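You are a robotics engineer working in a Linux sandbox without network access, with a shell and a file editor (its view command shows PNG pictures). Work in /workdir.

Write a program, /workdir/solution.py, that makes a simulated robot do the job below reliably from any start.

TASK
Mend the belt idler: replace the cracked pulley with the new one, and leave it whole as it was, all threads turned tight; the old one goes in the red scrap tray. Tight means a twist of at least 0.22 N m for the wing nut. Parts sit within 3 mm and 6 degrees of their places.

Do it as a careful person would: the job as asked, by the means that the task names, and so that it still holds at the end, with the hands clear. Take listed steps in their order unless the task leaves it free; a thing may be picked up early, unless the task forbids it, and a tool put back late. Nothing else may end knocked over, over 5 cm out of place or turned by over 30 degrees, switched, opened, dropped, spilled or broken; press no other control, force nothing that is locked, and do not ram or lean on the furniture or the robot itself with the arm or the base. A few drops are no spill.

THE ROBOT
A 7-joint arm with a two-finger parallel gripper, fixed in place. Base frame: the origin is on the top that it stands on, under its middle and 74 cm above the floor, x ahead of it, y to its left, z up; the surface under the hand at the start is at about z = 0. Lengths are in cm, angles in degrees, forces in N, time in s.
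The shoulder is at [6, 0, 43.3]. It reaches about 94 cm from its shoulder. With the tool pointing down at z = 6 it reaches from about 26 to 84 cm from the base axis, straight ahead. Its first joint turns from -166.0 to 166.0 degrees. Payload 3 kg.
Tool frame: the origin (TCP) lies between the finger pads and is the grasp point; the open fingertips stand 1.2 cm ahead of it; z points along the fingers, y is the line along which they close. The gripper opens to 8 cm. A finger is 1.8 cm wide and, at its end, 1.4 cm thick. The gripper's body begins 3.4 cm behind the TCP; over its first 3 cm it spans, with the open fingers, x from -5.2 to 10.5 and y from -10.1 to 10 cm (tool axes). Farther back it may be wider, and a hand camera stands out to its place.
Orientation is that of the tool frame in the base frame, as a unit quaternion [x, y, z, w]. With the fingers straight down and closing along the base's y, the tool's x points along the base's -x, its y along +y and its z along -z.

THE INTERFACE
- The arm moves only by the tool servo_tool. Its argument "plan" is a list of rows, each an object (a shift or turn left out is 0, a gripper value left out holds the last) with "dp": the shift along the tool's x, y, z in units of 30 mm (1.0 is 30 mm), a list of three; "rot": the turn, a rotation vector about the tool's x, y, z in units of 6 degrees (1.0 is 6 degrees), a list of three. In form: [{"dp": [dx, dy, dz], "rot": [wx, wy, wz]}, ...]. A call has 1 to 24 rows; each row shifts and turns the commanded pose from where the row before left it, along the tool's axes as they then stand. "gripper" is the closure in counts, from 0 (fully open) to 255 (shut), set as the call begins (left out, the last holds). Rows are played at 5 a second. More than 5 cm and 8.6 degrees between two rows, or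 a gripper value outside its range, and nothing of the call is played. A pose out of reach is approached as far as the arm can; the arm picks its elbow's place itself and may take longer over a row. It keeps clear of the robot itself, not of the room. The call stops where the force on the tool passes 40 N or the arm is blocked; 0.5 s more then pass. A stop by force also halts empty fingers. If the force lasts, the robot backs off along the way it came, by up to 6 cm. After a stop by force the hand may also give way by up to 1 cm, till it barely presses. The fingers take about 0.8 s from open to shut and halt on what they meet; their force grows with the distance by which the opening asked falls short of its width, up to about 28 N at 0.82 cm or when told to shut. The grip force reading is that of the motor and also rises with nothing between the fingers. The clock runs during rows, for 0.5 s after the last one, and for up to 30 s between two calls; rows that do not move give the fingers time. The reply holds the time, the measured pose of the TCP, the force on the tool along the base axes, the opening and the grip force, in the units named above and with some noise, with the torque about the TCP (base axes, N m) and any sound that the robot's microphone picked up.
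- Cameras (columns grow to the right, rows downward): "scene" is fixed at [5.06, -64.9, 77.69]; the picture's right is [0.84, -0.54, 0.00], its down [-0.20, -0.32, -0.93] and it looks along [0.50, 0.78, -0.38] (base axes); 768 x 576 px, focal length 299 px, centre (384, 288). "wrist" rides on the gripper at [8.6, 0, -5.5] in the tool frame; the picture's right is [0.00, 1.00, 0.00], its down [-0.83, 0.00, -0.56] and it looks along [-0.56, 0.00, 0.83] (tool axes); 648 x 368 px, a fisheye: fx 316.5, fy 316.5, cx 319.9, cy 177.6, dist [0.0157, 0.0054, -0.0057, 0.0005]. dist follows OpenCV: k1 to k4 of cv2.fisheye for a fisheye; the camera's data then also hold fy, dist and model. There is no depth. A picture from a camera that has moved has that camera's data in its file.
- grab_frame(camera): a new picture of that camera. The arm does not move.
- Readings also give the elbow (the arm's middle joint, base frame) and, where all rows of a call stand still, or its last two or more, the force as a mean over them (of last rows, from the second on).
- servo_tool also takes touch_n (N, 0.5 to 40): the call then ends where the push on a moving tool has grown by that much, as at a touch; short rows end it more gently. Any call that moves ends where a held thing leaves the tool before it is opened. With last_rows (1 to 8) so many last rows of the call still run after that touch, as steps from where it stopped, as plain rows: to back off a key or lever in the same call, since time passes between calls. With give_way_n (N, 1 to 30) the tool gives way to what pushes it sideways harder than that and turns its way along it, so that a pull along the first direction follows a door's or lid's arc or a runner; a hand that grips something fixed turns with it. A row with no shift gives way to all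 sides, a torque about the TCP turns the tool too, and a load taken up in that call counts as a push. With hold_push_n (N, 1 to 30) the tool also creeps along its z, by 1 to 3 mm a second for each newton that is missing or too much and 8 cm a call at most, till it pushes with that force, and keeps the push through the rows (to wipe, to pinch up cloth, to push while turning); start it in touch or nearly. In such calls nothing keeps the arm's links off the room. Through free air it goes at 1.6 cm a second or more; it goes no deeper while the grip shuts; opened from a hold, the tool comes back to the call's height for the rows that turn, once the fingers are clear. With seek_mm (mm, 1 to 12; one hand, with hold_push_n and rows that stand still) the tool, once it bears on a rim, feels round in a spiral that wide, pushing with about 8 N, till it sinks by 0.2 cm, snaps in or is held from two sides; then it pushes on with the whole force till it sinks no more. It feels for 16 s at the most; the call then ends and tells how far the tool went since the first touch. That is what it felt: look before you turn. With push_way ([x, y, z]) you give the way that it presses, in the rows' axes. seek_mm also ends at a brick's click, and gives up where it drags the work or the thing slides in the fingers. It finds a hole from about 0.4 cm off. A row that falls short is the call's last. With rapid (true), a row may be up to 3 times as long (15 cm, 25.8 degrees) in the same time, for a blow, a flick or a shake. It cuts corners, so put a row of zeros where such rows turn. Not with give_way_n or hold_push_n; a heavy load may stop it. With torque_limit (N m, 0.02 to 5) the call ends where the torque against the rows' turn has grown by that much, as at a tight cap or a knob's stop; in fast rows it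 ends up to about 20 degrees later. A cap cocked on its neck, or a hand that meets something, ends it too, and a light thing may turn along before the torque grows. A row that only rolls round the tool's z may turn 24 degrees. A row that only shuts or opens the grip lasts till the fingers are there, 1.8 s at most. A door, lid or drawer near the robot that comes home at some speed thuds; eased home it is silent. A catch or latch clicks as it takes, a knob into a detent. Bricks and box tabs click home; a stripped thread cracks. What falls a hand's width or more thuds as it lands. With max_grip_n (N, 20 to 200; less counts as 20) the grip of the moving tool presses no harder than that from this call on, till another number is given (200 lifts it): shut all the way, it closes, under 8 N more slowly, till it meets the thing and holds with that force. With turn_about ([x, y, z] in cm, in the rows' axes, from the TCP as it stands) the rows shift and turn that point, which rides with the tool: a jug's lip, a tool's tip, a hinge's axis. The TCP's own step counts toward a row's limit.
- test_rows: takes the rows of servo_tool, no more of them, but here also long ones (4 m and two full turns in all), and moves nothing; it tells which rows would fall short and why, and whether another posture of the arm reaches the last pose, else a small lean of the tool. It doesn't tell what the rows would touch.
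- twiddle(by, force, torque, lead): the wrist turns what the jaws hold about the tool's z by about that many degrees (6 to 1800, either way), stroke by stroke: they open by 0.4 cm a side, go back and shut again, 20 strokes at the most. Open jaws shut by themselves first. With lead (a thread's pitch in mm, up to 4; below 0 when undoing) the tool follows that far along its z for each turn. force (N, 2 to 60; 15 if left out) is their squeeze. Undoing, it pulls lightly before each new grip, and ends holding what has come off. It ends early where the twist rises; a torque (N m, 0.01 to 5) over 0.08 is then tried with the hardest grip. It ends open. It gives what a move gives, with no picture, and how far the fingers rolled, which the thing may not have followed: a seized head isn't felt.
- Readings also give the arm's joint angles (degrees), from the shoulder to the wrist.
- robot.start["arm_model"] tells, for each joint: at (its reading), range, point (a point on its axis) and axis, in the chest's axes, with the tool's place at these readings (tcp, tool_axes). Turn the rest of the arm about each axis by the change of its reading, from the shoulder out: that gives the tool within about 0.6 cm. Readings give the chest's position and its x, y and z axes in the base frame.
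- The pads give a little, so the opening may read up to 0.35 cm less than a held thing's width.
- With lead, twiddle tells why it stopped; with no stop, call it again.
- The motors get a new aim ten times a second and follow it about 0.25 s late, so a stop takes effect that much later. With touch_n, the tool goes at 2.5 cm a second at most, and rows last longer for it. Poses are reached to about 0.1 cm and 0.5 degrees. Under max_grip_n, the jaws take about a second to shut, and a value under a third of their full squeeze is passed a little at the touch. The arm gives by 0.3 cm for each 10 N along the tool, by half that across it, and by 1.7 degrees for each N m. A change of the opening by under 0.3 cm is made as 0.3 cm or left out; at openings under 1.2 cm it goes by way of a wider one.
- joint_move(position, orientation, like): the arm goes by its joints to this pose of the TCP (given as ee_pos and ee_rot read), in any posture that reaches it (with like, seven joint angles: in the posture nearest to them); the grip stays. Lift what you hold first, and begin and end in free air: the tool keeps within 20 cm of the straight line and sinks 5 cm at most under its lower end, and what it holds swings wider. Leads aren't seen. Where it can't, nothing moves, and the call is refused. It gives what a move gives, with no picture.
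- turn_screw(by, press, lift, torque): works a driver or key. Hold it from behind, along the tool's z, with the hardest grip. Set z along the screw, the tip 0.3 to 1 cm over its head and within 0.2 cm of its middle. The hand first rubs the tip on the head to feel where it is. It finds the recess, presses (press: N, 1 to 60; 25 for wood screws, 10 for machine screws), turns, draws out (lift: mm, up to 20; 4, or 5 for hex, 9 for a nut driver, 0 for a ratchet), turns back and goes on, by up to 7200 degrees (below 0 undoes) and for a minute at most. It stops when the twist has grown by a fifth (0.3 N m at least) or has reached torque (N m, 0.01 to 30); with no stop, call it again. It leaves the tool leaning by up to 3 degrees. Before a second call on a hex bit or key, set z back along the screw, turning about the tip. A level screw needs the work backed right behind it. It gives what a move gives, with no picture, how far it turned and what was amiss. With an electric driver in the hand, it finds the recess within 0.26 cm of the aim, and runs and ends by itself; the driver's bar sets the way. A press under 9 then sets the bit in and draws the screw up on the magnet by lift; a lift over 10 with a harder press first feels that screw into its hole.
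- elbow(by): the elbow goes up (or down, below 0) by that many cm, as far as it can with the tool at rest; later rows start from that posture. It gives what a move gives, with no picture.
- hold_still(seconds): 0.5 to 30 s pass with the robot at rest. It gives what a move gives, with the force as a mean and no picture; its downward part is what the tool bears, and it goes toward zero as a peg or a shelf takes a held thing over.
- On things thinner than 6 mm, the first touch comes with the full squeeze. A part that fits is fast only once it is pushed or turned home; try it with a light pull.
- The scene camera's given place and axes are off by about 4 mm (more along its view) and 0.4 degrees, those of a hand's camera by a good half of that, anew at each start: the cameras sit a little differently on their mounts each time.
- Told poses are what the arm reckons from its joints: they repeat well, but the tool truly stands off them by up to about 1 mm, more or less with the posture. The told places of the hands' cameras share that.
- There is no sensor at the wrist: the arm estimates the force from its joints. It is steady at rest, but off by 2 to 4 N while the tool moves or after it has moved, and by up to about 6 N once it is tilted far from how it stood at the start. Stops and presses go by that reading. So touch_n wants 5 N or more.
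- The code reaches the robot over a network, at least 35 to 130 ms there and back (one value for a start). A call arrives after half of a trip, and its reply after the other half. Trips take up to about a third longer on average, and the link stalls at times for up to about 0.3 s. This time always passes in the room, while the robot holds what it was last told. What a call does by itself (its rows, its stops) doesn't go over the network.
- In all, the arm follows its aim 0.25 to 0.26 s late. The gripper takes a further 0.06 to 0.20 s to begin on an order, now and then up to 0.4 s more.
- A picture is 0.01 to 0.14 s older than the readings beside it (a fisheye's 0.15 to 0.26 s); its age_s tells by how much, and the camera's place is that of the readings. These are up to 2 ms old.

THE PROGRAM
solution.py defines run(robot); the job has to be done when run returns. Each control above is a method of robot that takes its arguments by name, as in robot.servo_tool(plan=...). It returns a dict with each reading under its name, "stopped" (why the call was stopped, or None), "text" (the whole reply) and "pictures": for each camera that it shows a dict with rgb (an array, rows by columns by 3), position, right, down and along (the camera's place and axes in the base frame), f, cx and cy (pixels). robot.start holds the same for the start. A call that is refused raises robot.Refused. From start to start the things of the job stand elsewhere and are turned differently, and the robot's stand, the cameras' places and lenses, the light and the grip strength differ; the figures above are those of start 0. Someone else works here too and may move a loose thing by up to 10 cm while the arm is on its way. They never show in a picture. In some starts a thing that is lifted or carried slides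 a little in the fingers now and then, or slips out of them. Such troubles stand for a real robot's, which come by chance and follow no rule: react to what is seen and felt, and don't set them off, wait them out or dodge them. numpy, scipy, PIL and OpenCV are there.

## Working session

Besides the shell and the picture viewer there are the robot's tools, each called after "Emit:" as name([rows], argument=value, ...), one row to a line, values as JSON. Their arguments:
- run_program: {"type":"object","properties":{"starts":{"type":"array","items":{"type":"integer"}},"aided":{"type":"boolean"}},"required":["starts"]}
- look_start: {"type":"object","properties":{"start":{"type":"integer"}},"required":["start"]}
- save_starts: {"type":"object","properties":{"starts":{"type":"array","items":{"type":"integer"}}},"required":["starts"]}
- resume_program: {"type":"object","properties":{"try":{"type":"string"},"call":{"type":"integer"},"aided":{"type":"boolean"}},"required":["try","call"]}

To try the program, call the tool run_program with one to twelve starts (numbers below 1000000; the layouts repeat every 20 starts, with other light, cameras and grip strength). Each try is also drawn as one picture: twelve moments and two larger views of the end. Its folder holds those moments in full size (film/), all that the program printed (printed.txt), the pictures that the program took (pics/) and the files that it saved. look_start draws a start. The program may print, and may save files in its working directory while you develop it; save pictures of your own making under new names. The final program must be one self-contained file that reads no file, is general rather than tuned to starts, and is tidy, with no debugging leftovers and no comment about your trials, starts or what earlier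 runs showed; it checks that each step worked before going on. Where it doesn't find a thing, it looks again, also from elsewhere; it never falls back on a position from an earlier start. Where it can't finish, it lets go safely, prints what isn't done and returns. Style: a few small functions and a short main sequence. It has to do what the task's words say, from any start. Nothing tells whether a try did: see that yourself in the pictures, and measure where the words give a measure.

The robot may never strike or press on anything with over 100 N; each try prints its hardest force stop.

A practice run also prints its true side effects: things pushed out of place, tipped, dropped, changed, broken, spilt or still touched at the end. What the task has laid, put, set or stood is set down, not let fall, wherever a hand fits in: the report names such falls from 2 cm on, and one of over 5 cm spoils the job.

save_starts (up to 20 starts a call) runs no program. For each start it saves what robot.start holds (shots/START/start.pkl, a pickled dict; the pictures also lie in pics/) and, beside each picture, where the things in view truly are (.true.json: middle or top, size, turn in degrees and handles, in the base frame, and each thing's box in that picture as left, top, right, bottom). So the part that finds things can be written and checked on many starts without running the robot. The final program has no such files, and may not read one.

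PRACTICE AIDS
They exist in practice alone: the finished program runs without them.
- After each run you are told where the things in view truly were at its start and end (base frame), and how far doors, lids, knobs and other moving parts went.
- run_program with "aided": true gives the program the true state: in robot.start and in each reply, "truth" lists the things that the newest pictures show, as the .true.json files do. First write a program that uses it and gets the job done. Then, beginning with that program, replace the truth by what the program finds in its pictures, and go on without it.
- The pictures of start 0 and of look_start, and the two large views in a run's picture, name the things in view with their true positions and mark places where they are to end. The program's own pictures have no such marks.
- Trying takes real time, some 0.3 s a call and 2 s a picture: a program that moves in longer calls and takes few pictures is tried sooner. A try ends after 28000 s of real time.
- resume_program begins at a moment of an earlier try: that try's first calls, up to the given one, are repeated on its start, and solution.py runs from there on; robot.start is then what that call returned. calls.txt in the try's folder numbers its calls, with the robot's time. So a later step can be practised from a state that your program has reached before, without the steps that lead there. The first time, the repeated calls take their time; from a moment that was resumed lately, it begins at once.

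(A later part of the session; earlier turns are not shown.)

```bash
cd /workdir && cat src/3_bench.py
```

```text
# ---------------------------------------------------------------- the bench

def disc(radius):
    return (apart(square((0, 0), radius, CELL), (0, 0)) <= radius).astype(np.uint8)


def bare_table(view, grid, near):
    """Which cells show the plain grey top that reaches unbroken to the cells marked as near."""
    points = at(grid, 0)
    smooth = cv2.GaussianBlur(view.log, (0, 0), 1.0)
    slopes = np.dstack([cv2.Sobel(smooth, cv2.CV_32F, *order, scale=1 / 8) for order in ((1, 0), (0, 1))])
    busy = cv2.dilate(np.sqrt(2 * (slopes ** 2).mean(2)), np.ones((3, 3)))[..., None]
    plain = view.shows(points) & (sample(busy, view.project(points))[..., 0] < 0.03)
    patches, count = ndimage.label(ndimage.binary_opening(plain & (greyness(view.colour(points)) > 0.5), disc(1)))
    sizes = np.bincount(patches[near], minlength=count + 1) * (np.arange(count + 1) > 0)
    return (sizes > 0.25 * sizes.max())[patches]


def hand_points(gap, held=None):
    """Points on the underside of the hand and of what it holds, in the tool frame."""
    fingers = [(x, side * (gap / 2 + out), z) for x in (-0.9, 0.9) for side in (-1, 1)
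               for out, z in ((0, 1.2), (1.4, 1.2), (2.4, -0.8), (3.6, -2.2))]
    body = [(x, y, -3.4) for x in np.linspace(-5.2, 10.5, 12) for y in np.linspace(-10.1, 10.1, 15)
            if x < 3.5 or abs(y) < 4.5]
    wrist = [ring(5.2, 8) - (0, 0, back) for back in (9, 15, 21)]
    load = [ring(radius, 12) + (0, 0, held.hold) for radius in (0.9, 2.7)] if held else []
    return np.vstack([fingers, body, *wrist, *load])


class Bench:
    """What stands where on the table, and how low the hand may come over it."""

    def __init__(self, views, stud, heading):
        self.stud, self.heading = stud, heading
        self.places = {part: at(stud, part.seat) for part in (NUT, COLLAR, OLD)}
        self.tray, self.blocked = None, []
        self.grid = square(stud, 75, CELL)
        x, y = local(self.grid, stud, heading)
        bare = np.any([bare_table(view, self.grid, box(x, y, -24, 15, 14)) for view in views], axis=0)
        self.unseen = ~np.any([view.shows(at(self.grid, 0)) for view in views], axis=0)
        self.clutter = ~bare & ~box(x, y, -18.5, 9.5, 8)
        stand = box(self.grid[..., 0], self.grid[..., 1] - 4.5, -19, 15, 17.5)
        steel = box(x, y - 1, -14.5, -3, 4)
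        self.fixtures = np.max([BOARD_TOP * box(x, y, -16, 7, 6), 4.5 * steel, 10 * stand,
                                STUD_TIP * (np.hypot(x, y) < 0.8)], axis=0)

    def note(self, part, foot):
        self.places[part] = foot
        self.clutter &= apart(self.grid, foot) > part.radius + 1.8

    def note_tray(self, centre, heading):
        self.tray = (centre, heading)
        self.clutter &= ~box(*local(self.grid, *self.tray), -11.5, 11.5, 10)

    def in_tray(self, xy, inset=0):
        return box(*local(xy, *self.tray), inset - 7.2, 7.2 - inset, 5.7 - inset)

    def on_stud(self, foot):
        return apart(foot, self.stud) < 0.3

    def stud_between(self, eye, point):
        """Whether the line of sight to a point passes through the stud or a part on it."""
        sight = np.linspace(eye, point, 50)
        return np.any((apart(sight, self.stud) < 1) & (sight[:, 2] < STUD_TIP + NEW.height))

    def floor(self, xy, part):
        """The height on which a loose part stands at this place."""
        pulley = any(self.on_stud(foot) for other, foot in self.places.items() if other in (OLD, NEW))
        if pulley and part in (NUT, COLLAR) and apart(xy, self.stud) < NEW.radius:
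            return NEW.seat + NEW.height
        if box(*local(xy, self.stud, self.heading), -16, 7, 6):
            return BOARD_TOP
        return TRAY_FLOOR if self.tray and self.in_tray(xy) else 0

    def heights(self, without=None):
        """The map of heights. Unknown things are taken to lean back like the leaflet behind the board."""
        clutter = ndimage.binary_opening(self.clutter, disc(1.5))
        in_front = [self.read(clutter, self.grid - shift * unit(self.heading + 90)) for shift in range(11)]
        depth = np.cumprod(in_front, axis=0).sum(0) * (local(self.grid, self.stud, self.heading)[1] > 12)
        rising = 2.75 * (np.maximum(depth - 0.5, CELL * ndimage.distance_transform_edt(clutter)) - 1)
        layers = [self.fixtures, clutter * np.clip(rising * ~self.unseen, TRAY_RIM, 27)]
        if self.tray:
            layers.append(TRAY_RIM * (self.in_tray(self.grid, -0.9) & ~self.in_tray(self.grid)))
        for part, foot in self.places.items():
            radius, height = WING.max(0) if part is NUT else (part.radius, part.height)
            layers.append((foot[2] + height) * (apart(self.grid, foot) < radius + 0.3) * (part is not without))
        return np.max(layers, axis=0).astype(np.float32)

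    def read(self, chart, xy):
        cells = np.rint((xy[..., :2] - self.grid[0, 0]) / CELL).astype(int).clip(0, len(chart) - 1)
        return chart[cells[..., 1], cells[..., 0]]

    def lowest(self, poses, points, margin, without):
        """For each pose the least height of the TCP at which the points keep the margin from everything."""
        chart = cv2.dilate(self.heights(without), disc(margin))
        turned = np.array([facing(*pose[3:]).apply(points) for pose in poses])
        return (self.read(chart, turned[..., :2] + poses[:, None, :2]) - turned[..., 2]).max(1)

    def crowding(self, poses, gap, part):
        """For each pose a measure of how close the hand comes to anything but the part."""
        tried = sum(np.all(abs(poses - pose) < (2, 2, 9, 20, 9), axis=1) for pose in self.blocked)
        return 100 * tried + sum(weight * (self.lowest(poses, hand_points(gap), margin, part) - poses[:, 2]).clip(0)
                                 for margin, weight in ((0.5, 20), (1, 6), (2, 2), (3, 0.5)))

    def open_ground(self, margin=0, tried=()):
        """A test for places in reach where a loose part may lie, this far from tall things and not yet tried."""
        heights = self.heights()
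        chart = (heights < 12) & (cv2.dilate(heights, disc(margin)) < 25) & ~self.unseen
        chart &= np.all([abs(apart(self.grid, AXIS) - 50) < 37, *(apart(self.grid, xy) > 2 for xy in tried)], axis=0)
        return lambda xy: self.read(chart, xy)

    def plain_ground(self, part):
        """A test for places on the bare table, well away from everything but the part."""
        chart = cv2.dilate(self.heights(part), disc(3)) == 0
        return lambda xy: self.read(chart, xy)

    def parking_spots(self, part):
        """Roomy spots on the table, near the stud."""
        heights = self.heights(part)
        room, from_tall = (CELL * ndimage.distance_transform_edt(heights <= limit) for limit in (0, 11))
        reachable = abs(apart(self.grid, AXIS) - 52) < 18
        distance = np.maximum(apart(self.grid, self.stud), 13)
        cost = distance + 6 * np.maximum(6 - room, 0) + 2 * np.maximum(17 - from_tall, 0) + 100 * ~reachable
        return at(self.grid.reshape(-1, 2)[np.argsort(cost, axis=None)[:20:5]], 0)

    def tray_spots(self):
        """Spots in the tray that leave a pulley clear of its walls."""
        spots = square(self.tray[0], 4, 1).reshape(-1, 2)
        return at(spots[self.in_tray(spots, OLD.radius + 0.9)], TRAY_FLOOR)
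```

```bash
cd /workdir && cat src/4_arm.py
```

```text
# ---------------------------------------------------------------- the arm

class Arm:
    """Moves the hand through poses and keeps book of where the robot has been told to hold it."""

    def __init__(self, robot):
        self.robot, self.reply = robot, robot.start
        self.mount = np.zeros(6)
        self.held, self.knocks = None, 0
        self.take_bearings()

    @property
    def position(self):
        return np.array(self.reply["ee_pos"], float)

    def take_bearings(self):
        self.told, self.told_turn = self.position, Rot.from_quat(self.reply["ee_rot"])
        x, y, _ = self.told_turn.as_matrix().T
        yaw = nearest(np.degrees(np.arctan2(-y[0], y[1])), azimuth(self.told) + 45)
        self.pose = np.array([*self.told, yaw, 5 * round(np.degrees(np.arcsin(x[2])) / 5)])

    def rows(self, poses):
        """The rows that lead through the poses, rounded as the robot plays them, and where they end."""
        position, turn, rows = self.told, self.told_turn, []
        for pose in poses:
            shift = turn.inv().apply(pose[:3] - position).round(2)
            twist = (turn.inv() * facing(*pose[3:])).as_rotvec(degrees=True).round(1)
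            position, turn = position + turn.apply(shift), turn * Rot.from_rotvec(twist, degrees=True)
            rows.append({"dp": (shift / 3).tolist(), "rot": (twist / 6).tolist()})
        return rows, position, turn

    def call(self, control, **arguments):
        try:
            self.reply = control(**arguments)
        except self.robot.Refused as refusal:
            self.take_bearings()
            raise Trouble(f"the robot refused a move ({refusal})") from None
        return self.reply["stopped"]

    def play(self, rows, **options):
        """Plays rows; returns why they stopped, where the options ask for a stop."""
        stopped = self.call(self.robot.servo_tool, plan=rows, **options)
        if not stopped and np.linalg.norm(self.position - self.told) > 0.8:
            stopped = "it fell short"
        if stopped or "seek_mm" in options:
            self.take_bearings()
        if self.held and (self.reply["opening"] < 0.3 or "left the tool" in (stopped or "")):
            part = self.held
            self.open(2 * part.radius + 1)
            raise Slip(part)
        if stopped and not {"touch_n", "torque_limit", "seek_mm"} & set(options):
            self.balk(stopped)
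        return stopped

    def balk(self, why):
        """Reports a move that has not arrived; an arm that keeps running into things gives up."""
        self.knocks += bool(self.reply["stopped"])
        raise (Stuck if self.knocks > 4 else Trouble)(f"the hand did not get there ({why})")

    def follow(self, poses, **options):
        for first in range(0, len(poses), 24):
            rows, self.told, self.told_turn = self.rows(poses[first:first + 24])
            self.pose = poses[first + len(rows) - 1].copy()
            stopped = self.play(rows, **options)
            if stopped:
                return stopped
        return None

    def move(self, xy=None, z=None, yaw=None, tilt=None, step=3, **options):
        x, y = (None, None) if xy is None else xy[:2]
        goal = [now if new is None else new for now, new in zip(self.pose, (x, y, z, yaw, tilt))]
        return self.follow(line(self.pose, goal, step)[1:], **options)

    def centre(self, xy, z=None):
        """Brings the hand exactly over a point, in spite of the friction in its joints."""
        self.move(xy, z, step=1)
        for _ in range(4):
            if apart(self.position, xy) < 0.035:
                break
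            self.move(self.pose[:2] + 0.6 * (xy[:2] - self.position[:2]))

    def lower(self, z, step=0.15):
        """Feels its way down; tells whether it touched something."""
        return self.move(z=z, step=step, touch_n=7) is not None

    def roll(self, yaw, rise=0, turn=20, **options):
        """Turns the upright hand about its own axis."""
        count = max(int(np.ceil(abs(yaw - self.pose[3]) / turn)), 1)
        steps = np.linspace((0, 0), (-rise, self.pose[3] - yaw), count + 1)
        sinks, twists = np.diff(steps[:, 0].round(2)), np.diff(steps[:, 1].round(1))
        self.told = self.told + self.told_turn.apply([0, 0, sinks.sum()])
        self.told_turn = self.told_turn * Rot.from_rotvec([0, 0, twists.sum()], degrees=True)
        self.pose[2:4] = self.pose[2] + rise, yaw
        return self.play([{"dp": [0, 0, sink / 3], "rot": [0, 0, twist / 6]}
                          for sink, twist in zip(sinks.tolist(), twists.tolist())], **options)

    def wait(self, **options):
        return self.play([{"dp": [0, 0, 0]}] * 3, **options)

    def open(self, gap=8.0):
        self.held = None
        if abs(self.reply["opening"] - gap) > 0.2:
            self.wait(gripper=round(255 * (1 - gap / 8)))

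    def fits(self, part):
        """Whether the jaws stand as far apart as the part is wide."""
        return abs(self.reply["opening"] - 2 * part.radius) < 0.45

    def grip(self, part, anyhow=False):
        self.wait(gripper=255)
        if not (self.fits(part) or anyhow and 2 * part.radius < self.reply["opening"] < part.gap - 0.5):
            self.open(part.gap)
            raise Trouble(f"the jaws did not shut on the {part.name}")
        self.held = part

    def can_reach(self, *poses):
        path = [line(start, end, 20, 60)[1:] for start, end in zip((self.pose, *poses), poses)]
        return "would fall short" not in self.robot.test_rows(plan=self.rows(np.vstack(path))[0])

    def straighten(self, limit):
        """Raises an elbow that has swung out to the side by more than the limit."""
        for _ in range(4):
            if abs(self.reply["joint angles"][2]) < limit:
                break
            self.call(self.robot.elbow, by=20)
            self.take_bearings()

    def rise(self):
        """Lifts the empty hand clear of everything, or as near to that as this posture allows."""
        self.move(z=max(self.pose[2], HOVER))
        self.move(within(self.pose, *EASY), tilt=0)
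        self.straighten(20)
        try:
            self.move(within(self.pose, FOLDED, 80), FLIGHT)
        except Trouble:
            if self.reply["stopped"] or self.pose[2] < 22:
                raise

    def swing(self, position, turn, like):
        """Goes by the joints, to the posture nearest to these joint angles."""
        stopped = self.call(self.robot.joint_move, position=position.tolist(),
                            orientation=turn.as_quat().tolist(), like=list(like))
        self.take_bearings()
        if stopped:
            self.balk(stopped)

    def fly(self, pose):
        """Takes the empty hand to a pose high above the table, and ends with the elbow up."""
        if self.pose[2] < FLIGHT - 1:
            self.rise()
        self.swing(pose[:3], facing(*pose[3:]), [azimuth(pose), 0, 0, 135, 0, 45, azimuth(pose) - pose[3]])

    def bend(self, posture):
        """Goes to these joint angles in small steps."""
        model = self.robot.start["arm_model"]
        for angles in np.linspace(self.reply["joint angles"], posture, 5)[1:]:
            tcp, turn = np.array(model["tcp"]), Rot.from_matrix(np.transpose(model["tool_axes"]))
            for point, axis, change in reversed(list(zip(model["point"], model["axis"], angles - model["at"]))):
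                joint = Rot.from_rotvec(np.multiply(axis, change), degrees=True)
                tcp, turn = point + joint.apply(tcp - point), joint * turn
            self.swing(tcp + self.reply["chest position"], turn, angles.tolist())

    def unhook(self):
        """Frees an arm that reaches round behind the mast: it stretches up, turns and comes down in front."""
        elbow = np.array(self.reply["elbow"])
        ahead, left = local(MAST, elbow, azimuth(self.position, elbow))
        if ahead > 0 and left < 9:
            for posture in PAST_MAST:
                self.bend(posture)

    def look(self):
        self.reply = self.robot.hold_still(seconds=0.5)
        if not self.held:
            self.told = self.told + 0.25 * (self.position - self.told)
        return View(self.robot.grab_frame(camera="wrist")["pictures"]["wrist"], self.mount)
```

```bash
cd /workdir && cat src/5_job.py
```

```text
# ---------------------------------------------------------------- finding things


def look_down(arm, xy, turn=90, height=52):
    """A picture from high above a point, or as near to that as is safe, with the hand turned from outward."""
    yaw = azimuth(xy) + turn
    camera = at(within(xy, FOLDED + 4 - 10 * unit(turn)[0], 56), height)
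    arm.fly(np.r_[camera - facing(yaw, 25).apply(CAMERA), yaw, 25])
    return arm.look()


def look_about(arm, xy, height=52):
    """Pictures from above of a place, and then of the table to both sides of it."""
    for swing in (0, -25, 25, -50, 50):
        for turn in (90, 150, 40):
            with suppress(Trouble):
                yield look_down(arm, AXIS + 48 * unit(azimuth(xy) + swing) if swing else xy, turn, height)


def spot_board(view, near):
    return match_shape(view, near, BOARD_TOP, brownness, board_shape, range(0, 360, 5))


def find_board(arm):
    """The rough place of the stud and the heading of the board."""
    for view in look_about(arm, within(arm.position, 48, 48)):
        score, stud, _ = spot_board(view, view.position)
        if score > 0.4:
            with suppress(Trouble):
                score, stud, heading = spot_board(look_down(arm, stud, 20), stud)
                if score > 0.52:
                    return stud, heading
    raise Trouble("the idler is not to be seen")


def measure_stud(arm, stud):
    """Sights the nut from all round; that gives the stud's exact place and the camera's true mount."""
    sightings, bearing, top = [], azimuth(stud), NUT.seat + NUT.height
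    fit = np.r_[stud, arm.mount]

    def misfit(x):
        errors = [(view.remount(x[2:]).project(at(x[:2], top)) - pixel) / 0.5 for view, pixel in sightings]
        return np.concatenate([*errors, x[2:] / 0.25])

    arm.fly(np.r_[within(stud, FOLDED, 70), FLIGHT, bearing + 180, 0])
    for z, turn in ((17, 180), (13, 180), (13, 90), (13, 0), (13, -90), (9, None)):
        if turn is None and len(sightings) < 3:
            break
        across = None if turn is not None else wings(sightings[-1][0], at(fit[:2], NUT.seat))[1] + 90
        arm.move(yaw=bearing + turn if across is None else nearest(across, bearing - 15, 180))
        arm.move(fit[:2], z)
        view = arm.look()
        score, foot = search(view, NUT, fit[:2], 2 if not sightings else 1, NUT.seat)
        if score > 0.45:
            sightings.append((view, view.project(at(foot, top))))
            fit = least_squares(misfit, fit, loss="soft_l1", f_scale=2).x
            arm.mount = fit[2:]
    if len(sightings) < 4 or np.median(abs(misfit(fit)[:-6])) > 3:
        raise Trouble("the wing nut is not to be seen on the stud")
    return fit[:2]


def survey(arm):
    """Maps the bench round the idler."""
    arm.open()
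    arm.unhook()
    stud, heading = find_board(arm)
    side = np.clip(nearest(heading - 90 - azimuth(stud), 45), -35, 125)
    views = [look_down(arm, stud, side + turn) for turn in (-67.5, -22.5, 22.5, 67.5)]
    stud = measure_stud(arm, stud)
    bench = Bench([view.remount(arm.mount) for view in views], stud, heading)
    score, centre, turn = max((spot_tray(view) for view in views), key=lambda found: found[0])
    if score > 0.6:
        bench.note_tray(centre, turn)
    score, foot = max((search(view, NEW, stud, 55, 0, bench.open_ground()) for view in views),
                      key=lambda found: found[0])
    if score > 0.6:
        bench.note(NEW, foot)
    return bench


def spot_tray(view):
    return match_shape(view, view.position, 3, redness, tray_shape, range(0, 180, 5))


def find_tray(arm, bench):
    for view in look_about(arm, bench.tray[0] if bench.tray else bench.stud, 42):
        score, centre, heading = spot_tray(view)
        if 0.4 < score < 0.7:
            score, centre, heading = spot_tray(look_down(arm, centre, 90, 42))
        if score > 0.65:
            return bench.note_tray(centre, heading)
    raise Trouble("the scrap tray is not to be seen")


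def spot_on_stud(view, bench, part):
    """Where the part's foot is, if the picture shows it on the stud."""
    heights = np.arange(part.seat - 0.2, STUD_TIP, 0.04)
    feet = np.concatenate([at(square(bench.stud, 0.1, 0.05).reshape(-1, 2), z) for z in heights])
    scores = likeness(view, part, feet + (0, 0, part.height), hollow=part is NUT)
    return at(bench.stud, max(feet[scores.argmax(), 2], part.seat)) if scores.max() > 0.42 else None


def spot_loose(view, bench, part, centre, half):
    """Where the part's foot is, if the picture shows it standing near the centre."""
    found = [search(view, part, centre, half, floor, bench.open_ground()) for floor in (0, BOARD_TOP)]
    if apart(centre, bench.stud) < 6:
        found.append(search(view, part, bench.stud, NEW.radius, bench.floor(bench.stud, part)))
    score, foot = max(found, key=lambda match: match[0])
    if score > SURE and foot[2] != bench.floor(foot, part):
        score, foot = search(view, part, foot, 2.5, bench.floor(foot, part))
    if score < SURE or bench.stud_between(view.position, foot + (0, 0, part.height)):
        return None
    if part is NUT:  # screw heads, bores and lettering look much like its hub
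        fit = wings(view, foot)[0]
        if fit < 0.08 or score + fit < (0.93 if foot[2] == BOARD_TOP else 0.7):
            return None
    return foot


def guesses(arm, bench, part):
    """Places worth a close look for a part, the likeliest first, and how far about each to look."""
    last, tried = bench.places.get(part), []
    if last is not None:
        yield last, 14
        if 0.3 < apart(last, bench.stud) < 14:
            yield bench.stud, 14
    near, plain = bench.stud if last is None else last, bench.plain_ground(part)
    for view in look_about(arm, near, 42):
        untried = bench.open_ground(10, tried)
        if part is NUT:
            score, foot, *_ = search_fallen(view, near, 25, 0, lambda xy: 0.18 * plain(xy) - ~untried(xy))
        else:
            score, foot, *_ = search_askew(view, part, near, 20)
        matches = [(score - 0.1, foot), search(view, part, view.position, 45, 0, untried)]
        places = [foot for score, foot in matches if score > SURE and untried(foot)]
        for place in sorted(places, key=plain, reverse=True):
            tried.append(place)
            yield from [(place, 3)] * (2 if plain(place) else 1)


def find(arm, bench, part):
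    """Finds a part and leaves the hand above it; returns where its foot is and the picture."""
    for guess, half in guesses(arm, bench, part):
        on_stud = bench.on_stud(guess)
        try:
            pose = stud_pose(bench) if on_stud else best_pose(arm, bench, part, [guess], part.gap, attitudes(), True)
            travel(arm, bench, pose, HOVER + 0.5 * on_stud)
        except Trouble:
            continue
        arm.open()
        view = arm.look()
        foot = spot_on_stud(view, bench, part) if on_stud else None
        if foot is None:
            foot = spot_loose(view, bench, part, guess, half)
        if part is NUT:
            places = [guess] if foot is None or apart(foot, guess) < 1 else [guess, foot]
            moved = not on_stud and any(stand_up(arm, bench, view, near) for near in places)
        else:
            moved = foot is None and lay_flat(arm, bench, part, view, guess, half)
        if moved:
            raise Trouble(f"the {part.name} keeps falling over")
        if foot is not None:
            bench.note(part, foot)
            return foot, view
        bench.blocked.append(pose)
    raise Lost(f"the {part.name} is not to be seen")


# ---------------------------------------------------------------- moving parts

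def stud_pose(bench, tilt=0):
    """The pose at the stud in which the jaws close across the board."""
    return np.array([*bench.stud, HOVER, nearest(bench.heading, azimuth(bench.stud) + 45, 180), tilt])


def attitudes(yaws=range(0, 360, 15), tilt=0, leeway=(0, 15, -15, 30), cost=0):
    """Yaws and tilts to choose from, each with its cost."""
    return [(yaw, tilt + more, cost + 3 * abs(more / 15) ** 3) for yaw in yaws for more in leeway]


def best_pose(arm, bench, part, feet, gap, choices, look=False):
    """The pose in reach that leaves the hand most room while it has the part at one of these places."""
    table = np.array([(*foot[:2], foot[2] + part.hold, nearest(yaw, azimuth(foot) + 45), tilt, cost)
                      for foot in feet for yaw, tilt, cost in choices], float)
    poses, costs = table[:, :5], table[:, 5]
    if look:
        poses[:, :2] = within(poses, *EASY)
    costs += bench.crowding(poses, gap, part) + abs(poses[:, 3] - arm.pose[3]) / 180
    order = np.argsort(costs + 0.1 * apart(poses, np.mean(feet, axis=0)))
    turned = poses[:, 3] - azimuth(poses)
    lean = -poses[:, 4] * np.cos(np.radians(turned))
    likely = (abs(turned - 45) < 155) & (apart(poses, AXIS) < 77 + 0.26 * lean)
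    for pose in poses[order[likely[order]][:100]]:
        above = np.r_[pose[:2], HOVER, pose[3:]]
        if arm.can_reach(above, above if look else pose):
            return pose
    raise Trouble(f"the place of the {part.name} is out of reach")


def travel(arm, bench, goal, height=0):
    """Takes the hand over the goal, as low as is safe but no lower than the height."""
    guard = {}
    if arm.pose[2] > FLIGHT - 5 and not arm.held:
        arm.fly(np.r_[within(goal, FOLDED, 70), FLIGHT, goal[3:]])
        guard["touch_n"] = 15
    stops = np.array([arm.pose, arm.pose, goal, goal])
    stops[1:3, :2], stops[:, 2] = within(stops[1:3], *EASY), arm.pose[2]
    path = np.vstack([arm.pose, *(line(start, end, 2)[1:] for start, end in zip(stops, stops[1:]))])
    needed = bench.lowest(path, hand_points(8, arm.held), 1.5, arm.held)
    needed = np.maximum(np.maximum(needed, TRAY_RIM + (arm.held or NUT).hold) + 1.2, height)
    ramps = 1.5 * apart(path[:, None], path)
    path[:, 2] = np.maximum((needed - ramps).max(1), arm.pose[2] - ramps[0])
    if path[0, 2] > arm.pose[2] + 0.1:
        arm.move(z=path[0, 2], step=1 if arm.held else 2.5)
    if arm.follow(path[1:], **guard) or path[-1, 2] > needed[-1] + 0.1 and arm.move(z=needed[-1], **guard):
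        raise Trouble("something is in the way of the hand")
    arm.straighten(40)
    arm.move(yaw=goal[3])


def take(arm, bench, part, foot, view):
    (take_off if bench.on_stud(foot) else pick_up)(arm, bench, part, foot, view)


def take_off(arm, bench, part, foot, view):
    """Lifts a part off the stud."""
    if part is NUT:
        unscrew(arm, bench, foot, wings(view, foot)[1])
    else:
        reach_for(arm, bench, part, foot)
    arm.move(z=STUD_TIP + 0.6 + part.hold, step=0.3)


def pick_up(arm, bench, part, foot, view):
    """Grips a loose part; the nut is best taken by its hub, with the wings aslant between the jaws."""
    choices = attitudes()
    if part is NUT:
        choices += attitudes(wings(view, foot)[1] + np.array([-20, 160, 20, 200]), cost=-20)
    travel(arm, bench, best_pose(arm, bench, part, [foot], part.gap, choices), foot[2] + part.height + 4.7)
    score, seen = search(arm.look(), part, foot, 1.5, foot[2])
    if score < 0.3:
        raise Trouble(f"the {part.name} has moved")
    reach_for(arm, bench, part, seen)


def reach_for(arm, bench, part, foot):
    arm.open(part.gap)
    arm.centre(foot)
    for _ in range(2):
        if not arm.lower(foot[2] + part.hold, 0.25):
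            arm.centre(foot, foot[2] + part.hold)
            return arm.grip(part, anyhow=not bench.on_stud(foot))
    bench.blocked.append(arm.pose)
    raise Trouble(f"something is in the way of the {part.name}")


def seize(arm, bench, part, place, choices):
    """Grips a part that has fallen over, as if its foot were at this place; tells whether that worked."""
    bench.note(part, place)
    with suppress(Trouble):
        travel(arm, bench, best_pose(arm, bench, part, [place], part.gap, choices + attitudes()), place[2] + 7)
        reach_for(arm, bench, part, place)
    return arm.held is part


def stand_up(arm, bench, view, near):
    """Sees to a nut that has fallen over near this place; tells whether there was one.

    The hand leans back, takes it by the tips of its wings and swings over: from its wings to its side,
    or from its side to its foot. Where there is no room for that, the nut is first laid down in the open.
    """
    floor = bench.floor(near, NUT)
    for matcher in (search_fallen, search_upturned):
        score, place, heading, tilt = matcher(view, near, 2, floor)
        if score > (0.68 if floor == BOARD_TOP else 0.61) and abs(floor - bench.read(bench.heights(NUT), place)) < 0.5:
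            break
    else:
        return False
    if not seize(arm, bench, NUT, place + at(0.2 * unit(heading), 0.15), [(heading + 180, -20, -12)]):
        return False
    spots, (yaw, lean) = bench.parking_spots(NUT), arm.pose[3:]
    if lean == -20:
        set_down(arm, bench, spots, attitudes(tilt=45 if tilt in (90, 180) else tilt - 110, leeway=[0]))
    else:
        roomy = best_pose(arm, bench, NUT, spots, NUT.gap, attitudes(tilt=-20, leeway=[0]))
        set_down(arm, bench, [at(roomy, 0)], attitudes([yaw + roomy[3] - heading - 180], lean, [0]))
    return True


def lay_flat(arm, bench, part, view, near, half):
    """Sees to a round part that lies askew or on its edge near this place; tells whether there was one."""
    score, middle, heading, tilt = search_askew(view, part, near, half)
    if score < 0.65 or apart(middle, bench.stud) < 1.5:
        return False
    place = at(middle, max(middle[2] + 0.3, bench.floor(middle, part) + 1.4) - part.hold)
    if not seize(arm, bench, part, place, attitudes([heading, heading + 180], leeway=[0], cost=-tilt / 3)):
        return False
    set_down(arm, bench, bench.parking_spots(part), attitudes(tilt=45 if tilt > 55 else arm.pose[4], leeway=[0]))
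    return True


def over_tray(arm):
    """Whether the camera sees the tray's floor under the hand."""
    points = at(arm.position, TRAY_FLOOR) + ring(3)
    return redness(arm.look().colour(points[local(points, arm.position, arm.pose[3])[0] < 0])).mean() > 0.6


def set_down(arm, bench, spots, choices=None):
    """Stands the part that the hand holds on the best of these spots."""
    part, gap, tilt = arm.held, arm.reply["opening"] + 1.3, arm.pose[4]
    pose = best_pose(arm, bench, part, spots, gap, choices or attitudes(tilt=tilt, leeway=[0]))
    travel(arm, bench, pose)
    if spots[0][2] == TRAY_FLOOR and not over_tray(arm):
        raise Trouble("the scrap tray has moved")
    for _ in range(3):
        arm.lower(pose[2] - 0.6, 0.2)
        if arm.position[2] < pose[2] + 1.4 + 0.5 * part.radius * abs(unit(pose[4] - tilt)[1]):
            arm.open(gap)
            return bench.note(part, at(pose, spots[0][2]))
    bench.clutter |= apart(bench.grid, pose) < 3
    raise Trouble(f"something is in the way of the {part.name}")


def put_on_stud(arm, bench):
    """Slides the part that the hand holds down the stud, as far as it goes without turning."""
    part = arm.held
    if abs(arm.pose[4]) > 15 or not arm.fits(part):
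        raise Trouble(f"the {part.name} needs a straighter grip")
    travel(arm, bench, stud_pose(bench, arm.pose[4]))
    arm.centre(bench.stud, STUD_TIP + 1.2 + part.hold)
    rest = THREAD_START if part is NUT else part.seat
    down = arm.told_turn.inv().apply([0, 0, -1]).round(3).tolist()

    def seated():
        return part is not NUT and arm.position[2] < rest + part.hold + 0.25

    for _ in range(3):
        arm.lower(rest + part.hold - 0.7)
        sank = not seated() and "it sank" in (arm.wait(hold_push_n=10, seek_mm=5, push_way=down) or "")
        if seated() or sank and arm.position[2] < rest + part.hold + 0.9:
            arm.open(part.gap)
            return bench.note(part, at(bench.stud, rest))
        if not sank:
            break
    raise Trouble(f"the {part.name} does not go on the stud")


# ---------------------------------------------------------------- the thread

def grip_nut(arm, bench, foot, yaw, towards):
    """Takes the nut on the stud by its hub, at the yaw or half a turn from it."""
    arm.move(yaw=nearest(yaw, towards, 180))
    reach_for(arm, bench, NUT, foot)


def regrip(arm, bench, yaw, foot_z):
    """Lets go of the nut on the stud and takes it again after half a turn of the hand."""
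    arm.open(NUT.gap)
    arm.roll(yaw)
    arm.move(bench.stud, foot_z + NUT.hold)
    arm.grip(NUT)


def comes_off(arm):
    """Tries the nut with a light pull."""
    if arm.move(z=THREAD_START + NUT.hold + 0.8, step=0.1, touch_n=7):
        arm.move(z=THREAD_START + NUT.hold)
        return False
    return True


def unscrew(arm, bench, foot, heading):
    """Turns the nut in half turns until a light pull lifts it."""
    end, height = azimuth(bench.stud) + 135, foot[2]
    grip_nut(arm, bench, foot, heading + 25, end - 150)
    if height > THREAD_START - PITCH and comes_off(arm):
        return
    for stroke in range(24):
        rise = PITCH * (end - arm.pose[3]) / 360
        if arm.roll(end, rise, 20 if stroke else 10, torque_limit=1.5):
            break
        height += rise
        if height > THREAD_START + 0.75 * PITCH and comes_off(arm):
            return
        regrip(arm, bench, end - 180, min(height, THREAD_START))
    arm.open(NUT.gap)
    raise Trouble("the wing nut does not come off")


def screw_on(arm, bench, foot, heading):
    """Turns the nut on the stud in half turns until it is tight."""
    end, height = azimuth(bench.stud) - 45, min(foot[2], THREAD_START)
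    grip_nut(arm, bench, at(foot, height), heading - 25, end + 150)
    try:
        for _ in range(24):
            near_seat = height < NUT.seat + 1.5 * PITCH
            height = max(height - PITCH * (arm.pose[3] - end) / 360, NUT.seat)
            while arm.pose[3] > end + 1:
                sink = PITCH * (arm.pose[3] - end) / 360 * (height > NUT.seat)
                stopped = arm.roll(end, -sink, 10 if near_seat else 20, torque_limit=0.45)
                if (stopped or near_seat) and draw_tight(arm):
                    return
            regrip(arm, bench, end + 180, height)
        raise Trouble("the wing nut does not come tight")
    finally:
        arm.open(NUT.gap)


def draw_tight(arm):
    """Turns the nut on in small steps as long as it resists; tells whether it is tight."""
    twists = []
    while len(twists) < 12 and min(twists[-2:], default=1) > 0.15:
        arm.roll(arm.pose[3] - 2.5)
        twists.append(arm.reply["torque"][2])
        if len(twists) > 1 and min(twists[-2:]) > TWIST:
            return True
    return False


# ---------------------------------------------------------------- the job

def take_aside(arm, bench, part):
    foot, view = find(arm, bench, part)
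    if apart(foot, bench.stud) > 9:
        return True
    take(arm, bench, part, foot, view)
    set_down(arm, bench, bench.parking_spots(part))
    return False


def scrap(arm, bench, part):
    find_tray(arm, bench)
    foot, view = find(arm, bench, part)
    if bench.in_tray(foot):
        return True
    take(arm, bench, part, foot, view)
    set_down(arm, bench, bench.tray_spots(), attitudes(tilt=arm.pose[4]))
    return False


def fit(arm, bench, part):
    foot, view = find(arm, bench, part)
    if bench.on_stud(foot) and foot[2] < part.seat + 0.4:
        return True
    take(arm, bench, part, foot, view)
    put_on_stud(arm, bench)
    return False


def fasten(arm, bench, part):
    foot, view = find(arm, bench, part)
    if not bench.on_stud(foot):
        take(arm, bench, part, foot, view)
        put_on_stud(arm, bench)
        foot, view = find(arm, bench, part)
    if bench.on_stud(foot) and upturned(view, foot):
        take_aside(arm, bench, part)
        return False
    if bench.on_stud(foot):
        screw_on(arm, bench, foot, wings(view, foot)[1])
        foot, _ = find(arm, bench, part)
    return bench.on_stud(foot) and foot[2] < part.seat + 0.4


STEPS = [("take off the wing nut", take_aside, NUT),
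         ("take off the collar", take_aside, COLLAR),
         ("put the cracked pulley in the scrap tray", scrap, OLD),
         ("fit the new pulley", fit, NEW),
         ("fit the collar", fit, COLLAR),
         ("fit and tighten the wing nut", fasten, NUT),
         ("check that the cracked pulley is still in the tray", scrap, OLD)]


def free_hand(arm, bench):
    if arm.held:
        set_down(arm, bench, bench.parking_spots(arm.held))


def carry_out(step, arm, bench, part):
    """Repeats a step until its own look shows that it is done."""
    trouble = Trouble(f"the {part.name} does not stay where it is put")
    for _ in range(12):
        try:
            free_hand(arm, bench)
            if step(arm, bench, part):
                return
        except Slip as slip:
            trouble = slip
            bench.note(slip.part, at(arm.position, bench.floor(arm.position, slip.part)))
        except Trouble as other:
            if isinstance(other, Lost) and isinstance(trouble, Lost):
                break
            trouble = other
    raise trouble


def persist(times, action, *arguments):
    for _ in range(times - 1):
        with suppress(Trouble):
            return action(*arguments)
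    return action(*arguments)


def withdraw(arm, bench):
    """Sets down what the hand holds, where it stands if need be, and lifts the hand clear."""
    with suppress(Trouble, Stuck):
        free_hand(arm, bench)
    with suppress(Trouble, Stuck):
        if arm.held:
            arm.lower(0)
        arm.open()
        arm.move(z=max(arm.pose[2], 20))


def run(robot):
    arm, bench, steps = Arm(robot), None, list(STEPS)
    try:
        bench = persist(3, survey, arm)
        while steps:
            _, step, part = steps[0]
            carry_out(step, arm, bench, part)
            steps.pop(0)
    except (Trouble, Stuck) as trouble:
        print(f"Stopped: {trouble}. Not done: {'; '.join(name for name, *_ in steps)}.")
    withdraw(arm, bench)
```

Emit:
run_program(starts=[230,231,232,233,234,235,236,237,238,239])

```text
start 230: the program ran to its end; ended at 668 s after 441 calls; force stops 0; side effects: none; picture: runs/075_start230/film.png
truly, at the start (base frame, cm): new pulley middle [27.1, 19.7, 1.3], turned 153.0 degrees; spacer collar middle [51.5, 21.0, 6.6], turned 0.0 degrees; wing nut middle [51.5, 21.0, 8.4], turned 0.0 degrees; cracked pulley middle [51.5, 21.0, 4.7], turned 0.0 degrees; red scrap tray top [80.9, 20.0, 0.4], turned -19.0 degrees; leaflet middle [54.7, 47.4, 13.3], turned 4.0 degrees
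truly, at the end (base frame, cm): new pulley middle [51.5, 21.0, 4.7], turned -12.0 degrees; wing nut middle [51.5, 21.0, 8.4], turned 1.0 degrees; cracked pulley middle [80.9, 20.4, 1.7], turned 62.0 degrees; red scrap tray top [80.9, 20.0, 0.4], turned -19.0 degrees; scrap tray middle [80.9, 20.0, 1.8], turned -19.0 degrees; leaflet middle [54.7, 47.4, 13.3], turned 4.0 degrees

start 231: the program ran to its end; ended at 667 s after 418 calls; force stops 0; side effects: none; picture: runs/075_start231/film.png
truly, at the start (base frame, cm): new pulley middle [40.1, 9.5, 1.3], turned -177.0 degrees; spacer collar middle [35.7, 37.1, 6.6], turned 45.0 degrees; wing nut middle [35.7, 37.1, 8.4], turned 45.0 degrees; cracked pulley middle [35.7, 37.1, 4.7], turned 45.0 degrees; red scrap tray top [60.3, 55.3, 0.4], turned 15.0 degrees; ribbon reel middle [44.5, 0.7, 0.9], turned 36.0 degrees
truly, at the end (base frame, cm): new pulley middle [35.8, 37.1, 4.7], turned 138.0 degrees; wing nut middle [35.7, 37.1, 8.4], turned 58.0 degrees; cracked pulley middle [60.0, 54.3, 1.7], turned 90.0 degrees; red scrap tray top [60.3, 55.3, 0.4], turned 15.0 degrees; scrap tray middle [60.3, 55.3, 1.8], turned 15.0 degrees; leaflet middle [23.2, 63.9, 13.3], turned 58.0 degrees

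start 232: the program ran to its end; ended at 643 s after 427 calls; force stops 0; side effects: none; picture: runs/075_start232/film.png
truly, at the start (base frame, cm): new pulley middle [49.1, -2.3, 1.3], turned -1.0 degrees; spacer collar middle [56.5, 16.0, 6.6], turned 0.0 degrees; wing nut middle [56.5, 16.0, 8.4], turned 0.0 degrees; cracked pulley middle [56.5, 16.0, 4.7], turned 0.0 degrees; red scrap tray top [84.6, 7.3, 0.4], turned -22.0 degrees; ribbon reel middle [37.0, -16.0, 0.9], turned -9.0 degrees
truly, at the end (base frame, cm): new pulley middle [56.6, 16.0, 4.7], turned -91.0 degrees; spacer collar middle [56.6, 16.0, 6.6], turned -1.0 degrees; wing nut middle [56.5, 16.0, 8.4], turned -172.0 degrees; cracked pulley middle [84.5, 7.7, 1.7], turned 67.0 degrees; red scrap tray top [84.6, 7.3, 0.4], turned -22.0 degrees; scrap tray middle [84.6, 7.3, 1.8], turned -22.0 degrees

start 233: the program ran to its end; ended at 699 s after 453 calls; force stops 0; side effects: none; picture: runs/075_start233/film.png
truly, at the start (base frame, cm): new pulley middle [57.2, 10.1, 1.3], turned 137.0 degrees; spacer collar middle [56.5, 26.0, 6.6], turned 0.0 degrees; wing nut middle [56.5, 26.0, 8.4], turned 0.0 degrees; cracked pulley middle [56.5, 26.0, 4.7], turned 0.0 degrees; red scrap tray top [85.3, 19.8, 0.4], turned -27.0 degrees; ribbon reel middle [37.0, -6.0, 0.9], turned -9.0 degrees
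truly, at the end (base frame, cm): new pulley middle [56.5, 26.0, 4.7], turned -28.0 degrees; spacer collar middle [56.6, 26.1, 6.6], turned -1.0 degrees; wing nut middle [56.5, 26.0, 8.4], turned 152.0 degrees; cracked pulley middle [83.2, 19.6, 1.7], turned 30.0 degrees; red scrap tray top [85.3, 19.8, 0.4], turned -27.0 degrees; scrap tray middle [85.3, 19.8, 1.8], turned -27.0 degrees

start 234: the program ran to its end; ended at 665 s after 410 calls; force stops 0; side effects: none; picture: runs/075_start234/film.png
truly, at the start (base frame, cm): new pulley middle [3.0, 42.9, 1.3], turned 84.0 degrees; spacer collar middle [21.6, 58.3, 6.6], turned 45.0 degrees; wing nut middle [21.6, 58.3, 8.4], turned 45.0 degrees; cracked pulley middle [21.6, 58.3, 4.7], turned 45.0 degrees; red scrap tray top [35.9, 73.5, 0.4], turned 80.0 degrees; ribbon reel middle [30.4, 21.9, 0.9], turned 36.0 degrees
truly, at the end (base frame, cm): new pulley middle [21.6, 58.3, 4.7], turned -50.0 degrees; spacer collar middle [21.7, 58.4, 6.6], turned -61.0 degrees; wing nut middle [21.6, 58.3, 8.4], turned 13.0 degrees; cracked pulley middle [35.2, 73.3, 1.7], turned 15.0 degrees; red scrap tray top [35.9, 73.5, 0.4], turned 80.0 degrees; scrap tray middle [35.9, 73.5, 1.8], turned 80.0 degrees; leaflet middle [1.4, 80.5, 13.3], turned 54.0 degrees

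start 235: the program ran to its end; ended at 644 s after 409 calls; force stops 0; side effects: none; picture: runs/075_start235/film.png
truly, at the start (base frame, cm): new pulley middle [57.7, 30.4, 1.3], turned -73.0 degrees; spacer collar middle [56.5, 21.0, 6.6], turned 0.0 degrees; wing nut middle [56.5, 21.0, 8.4], turned 0.0 degrees; cracked pulley middle [56.5, 21.0, 4.7], turned 0.0 degrees; red scrap tray top [78.5, 14.0, 0.4], turned 1.0 degrees; ribbon reel middle [37.0, -11.0, 0.9], turned -9.0 degrees; scrap tray middle [78.5, 14.0, 1.8], turned 1.0 degrees
truly, at the end (base frame, cm): new pulley middle [56.6, 21.0, 4.7], turned -164.0 degrees; spacer collar middle [56.6, 21.0, 6.6], turned 0.0 degrees; wing nut middle [56.5, 21.0, 8.4], turned 14.0 degrees; cracked pulley middle [78.2, 14.2, 1.7], turned -61.0 degrees; red scrap tray top [78.5, 14.0, 0.4], turned 1.0 degrees; scrap tray middle [78.5, 14.0, 1.8], turned 1.0 degrees; leaflet middle [51.5, 48.2, 13.3], turned 7.0 degrees

start 236: the program ran to its end; ended at 679 s after 440 calls; force stops 0; side effects: none; picture: runs/075_start236/film.png
truly, at the start (base frame, cm): new pulley middle [28.7, -3.0, 1.3], turned 19.0 degrees; spacer collar middle [54.8, -18.0, 6.6], turned -45.0 degrees; wing nut middle [54.8, -18.0, 8.4], turned -45.0 degrees; cracked pulley middle [54.8, -18.0, 4.7], turned -45.0 degrees; red scrap tray top [68.8, -33.9, 0.4], turned -65.0 degrees; leaflet middle [69.8, 4.2, 13.3], turned -25.0 degrees
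truly, at the end (base frame, cm):

start 237: the program ran to its end; ended at 676 s after 433 calls; force stops 0; side effects: none; picture: runs/075_start237/film.png
truly, at the start (base frame, cm): new pulley middle [36.6, 23.0, 1.3], turned 49.0 degrees; spacer collar middle [35.7, 44.2, 6.6], turned 45.0 degrees; wing nut middle [35.7, 44.2, 8.4], turned 45.0 degrees; cracked pulley middle [35.7, 44.2, 4.7], turned 45.0 degrees; red scrap tray top [59.6, 55.3, 0.4], turned 84.0 degrees; leaflet middle [8.3, 58.8, 13.3], turned 61.0 degrees
truly, at the end (base frame, cm): new pulley middle [35.8, 44.2, 4.7], turned -57.0 degrees; spacer collar middle [35.7, 44.2, 6.6], turned -62.0 degrees; wing nut middle [35.7, 44.2, 8.4], turned 17.0 degrees; cracked pulley middle [59.3, 55.2, 1.7], turned 30.0 degrees; red scrap tray top [59.6, 55.3, 0.4], turned 84.0 degrees; scrap tray middle [59.6, 55.3, 1.8], turned 84.0 degrees

start 238: the program ran to its end; ended at 626 s after 404 calls; force stops 0; side effects: none; picture: runs/075_start238/film.png
truly, at the start (base frame, cm): new pulley middle [33.8, 18.1, 1.3], turned -169.0 degrees; spacer collar middle [56.5, 26.0, 6.6], turned 0.0 degrees; wing nut middle [56.5, 26.0, 8.4], turned 0.0 degrees; cracked pulley middle [56.5, 26.0, 4.7], turned 0.0 degrees; red scrap tray top [76.4, 23.1, 0.4], turned 39.0 degrees; ribbon reel middle [37.0, -6.0, 0.9], turned -9.0 degrees
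truly, at the end (base frame, cm): new pulley middle [56.5, 26.1, 4.7], turned 116.0 degrees; spacer collar middle [56.5, 26.0, 6.6], turned -16.0 degrees; wing nut middle [56.5, 26.0, 8.4], turned -169.0 degrees; cracked pulley middle [76.3, 22.9, 1.7], turned -15.0 degrees; red scrap tray top [76.4, 23.1, 0.4], turned 39.0 degrees; scrap tray middle [76.4, 23.1, 1.8], turned 39.0 degrees; leaflet middle [57.2, 54.4, 13.3], turned -14.0 degrees

start 239: the program ran to its end; ended at 654 s after 422 calls; force stops 0; side effects: none; picture: runs/075_start239/film.png
truly, at the start (base frame, cm): new pulley middle [27.1, 66.1, 1.3], turned 53.0 degrees; spacer collar middle [26.0, 43.5, 6.6], turned -90.0 degrees; wing nut middle [26.0, 43.5, 8.4], turned -90.0 degrees; cracked pulley middle [26.0, 43.5, 4.7], turned -90.0 degrees; red scrap tray top [26.8, 23.4, 0.4], turned -78.0 degrees; ribbon reel middle [-6.0, 63.0, 0.9], turned -99.0 degrees; scrap tray middle [26.8, 23.4, 1.8], turned -78.0 degrees
truly, at the end (base frame, cm): new pulley middle [26.0, 43.5, 4.7], turned 23.0 degrees; spacer collar middle [26.0, 43.6, 6.6], turned -91.0 degrees; wing nut middle [26.0, 43.5, 8.4], turned -72.0 degrees; cracked pulley middle [27.1, 23.4, 1.7], turned -15.0 degrees; red scrap tray top [26.8, 23.4, 0.4], turned -78.0 degrees; scrap tray middle [26.8, 23.4, 1.8], turned -78.0 degrees; leaflet middle [57.0, 35.5, 13.3], turned -101.0 degrees
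```

```bash
cd /workdir && for s in 230 231 232 233 234 235 236 237 238 239; do echo "== $s: $(wc -c < runs/075_start$s/printed.txt)"; cat runs/075_start$s/printed.txt; done; tail -12 runs/075_start236/calls.txt | cut -c1-250; ls runs/075_start236/pics | tail -5; ls runs/075_start236/film; cat off.py
```

```text
== 230: 0
== 231: 0
== 232: 0
== 233: 0
== 234: 0
== 235: 0
== 236: 0
== 237: 0
== 238: 0
== 239: 0
429 658.9 s servo_tool
430 661.7 s joint_move
431 662.8 s hold_still
432 662.8 s grab_frame
433 663.2 s test_rows
434 664.9 s joint_move
435 667.0 s servo_tool
436 674.8 s servo_tool
437 675.6 s servo_tool
438 676.6 s hold_still
439 676.7 s grab_frame
440 678.6 s servo_tool
474_wrist.png
480_wrist.json
480_wrist.png
488_wrist.json
488_wrist.png
00_0s.png
01_25s.png
02_62s.png
03_88s.png
04_114s.png
05_163s.png
06_203s.png
07_290s.png
08_370s.png
09_462s.png
10_634s.png
11_679s.png
import json,sys,pickle
from PIL import Image
exec(open('src/1_head.py').read()+open('src/2_vision.py').read())
def pv(run,n,mount=np.zeros(6)):
    d=json.load(open(f'runs/{run}/pics/{n:03d}_wrist.json')); d={k:(np.array(v) if isinstance(v,list) else v) for k,v in d.items()}
    d['rgb']=np.array(Image.open(f'runs/{run}/pics/{n:03d}_wrist.png').convert('RGB')); return View(d,mount)
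def crop(v,p,h=60,s=3):
    u,w=v.project(np.array(p,float)).astype(int)
    im=cv2.copyMakeBorder(v.picture['rgb'],h,h,h,h,0)[w:w+2*h,u:u+2*h]
    return cv2.resize(im,None,fx=s,fy=s,interpolation=cv2.INTER_CUBIC)
def sheet(ims,cols=4,out='pics/a.png'):
    while len(ims)%cols: ims.append(ims[0]*0)
    Image.fromarray(np.vstack([np.hstack(ims[i:i+cols]) for i in range(0,len(ims),cols)])).save(out)
def load(run,n):
    d=pickle.load(open(f'runs/{run}/v{n}.pkl','rb')); return View(d['pic'],d['mount'])
np.set_printoptions(precision=2,suppress=True)
```

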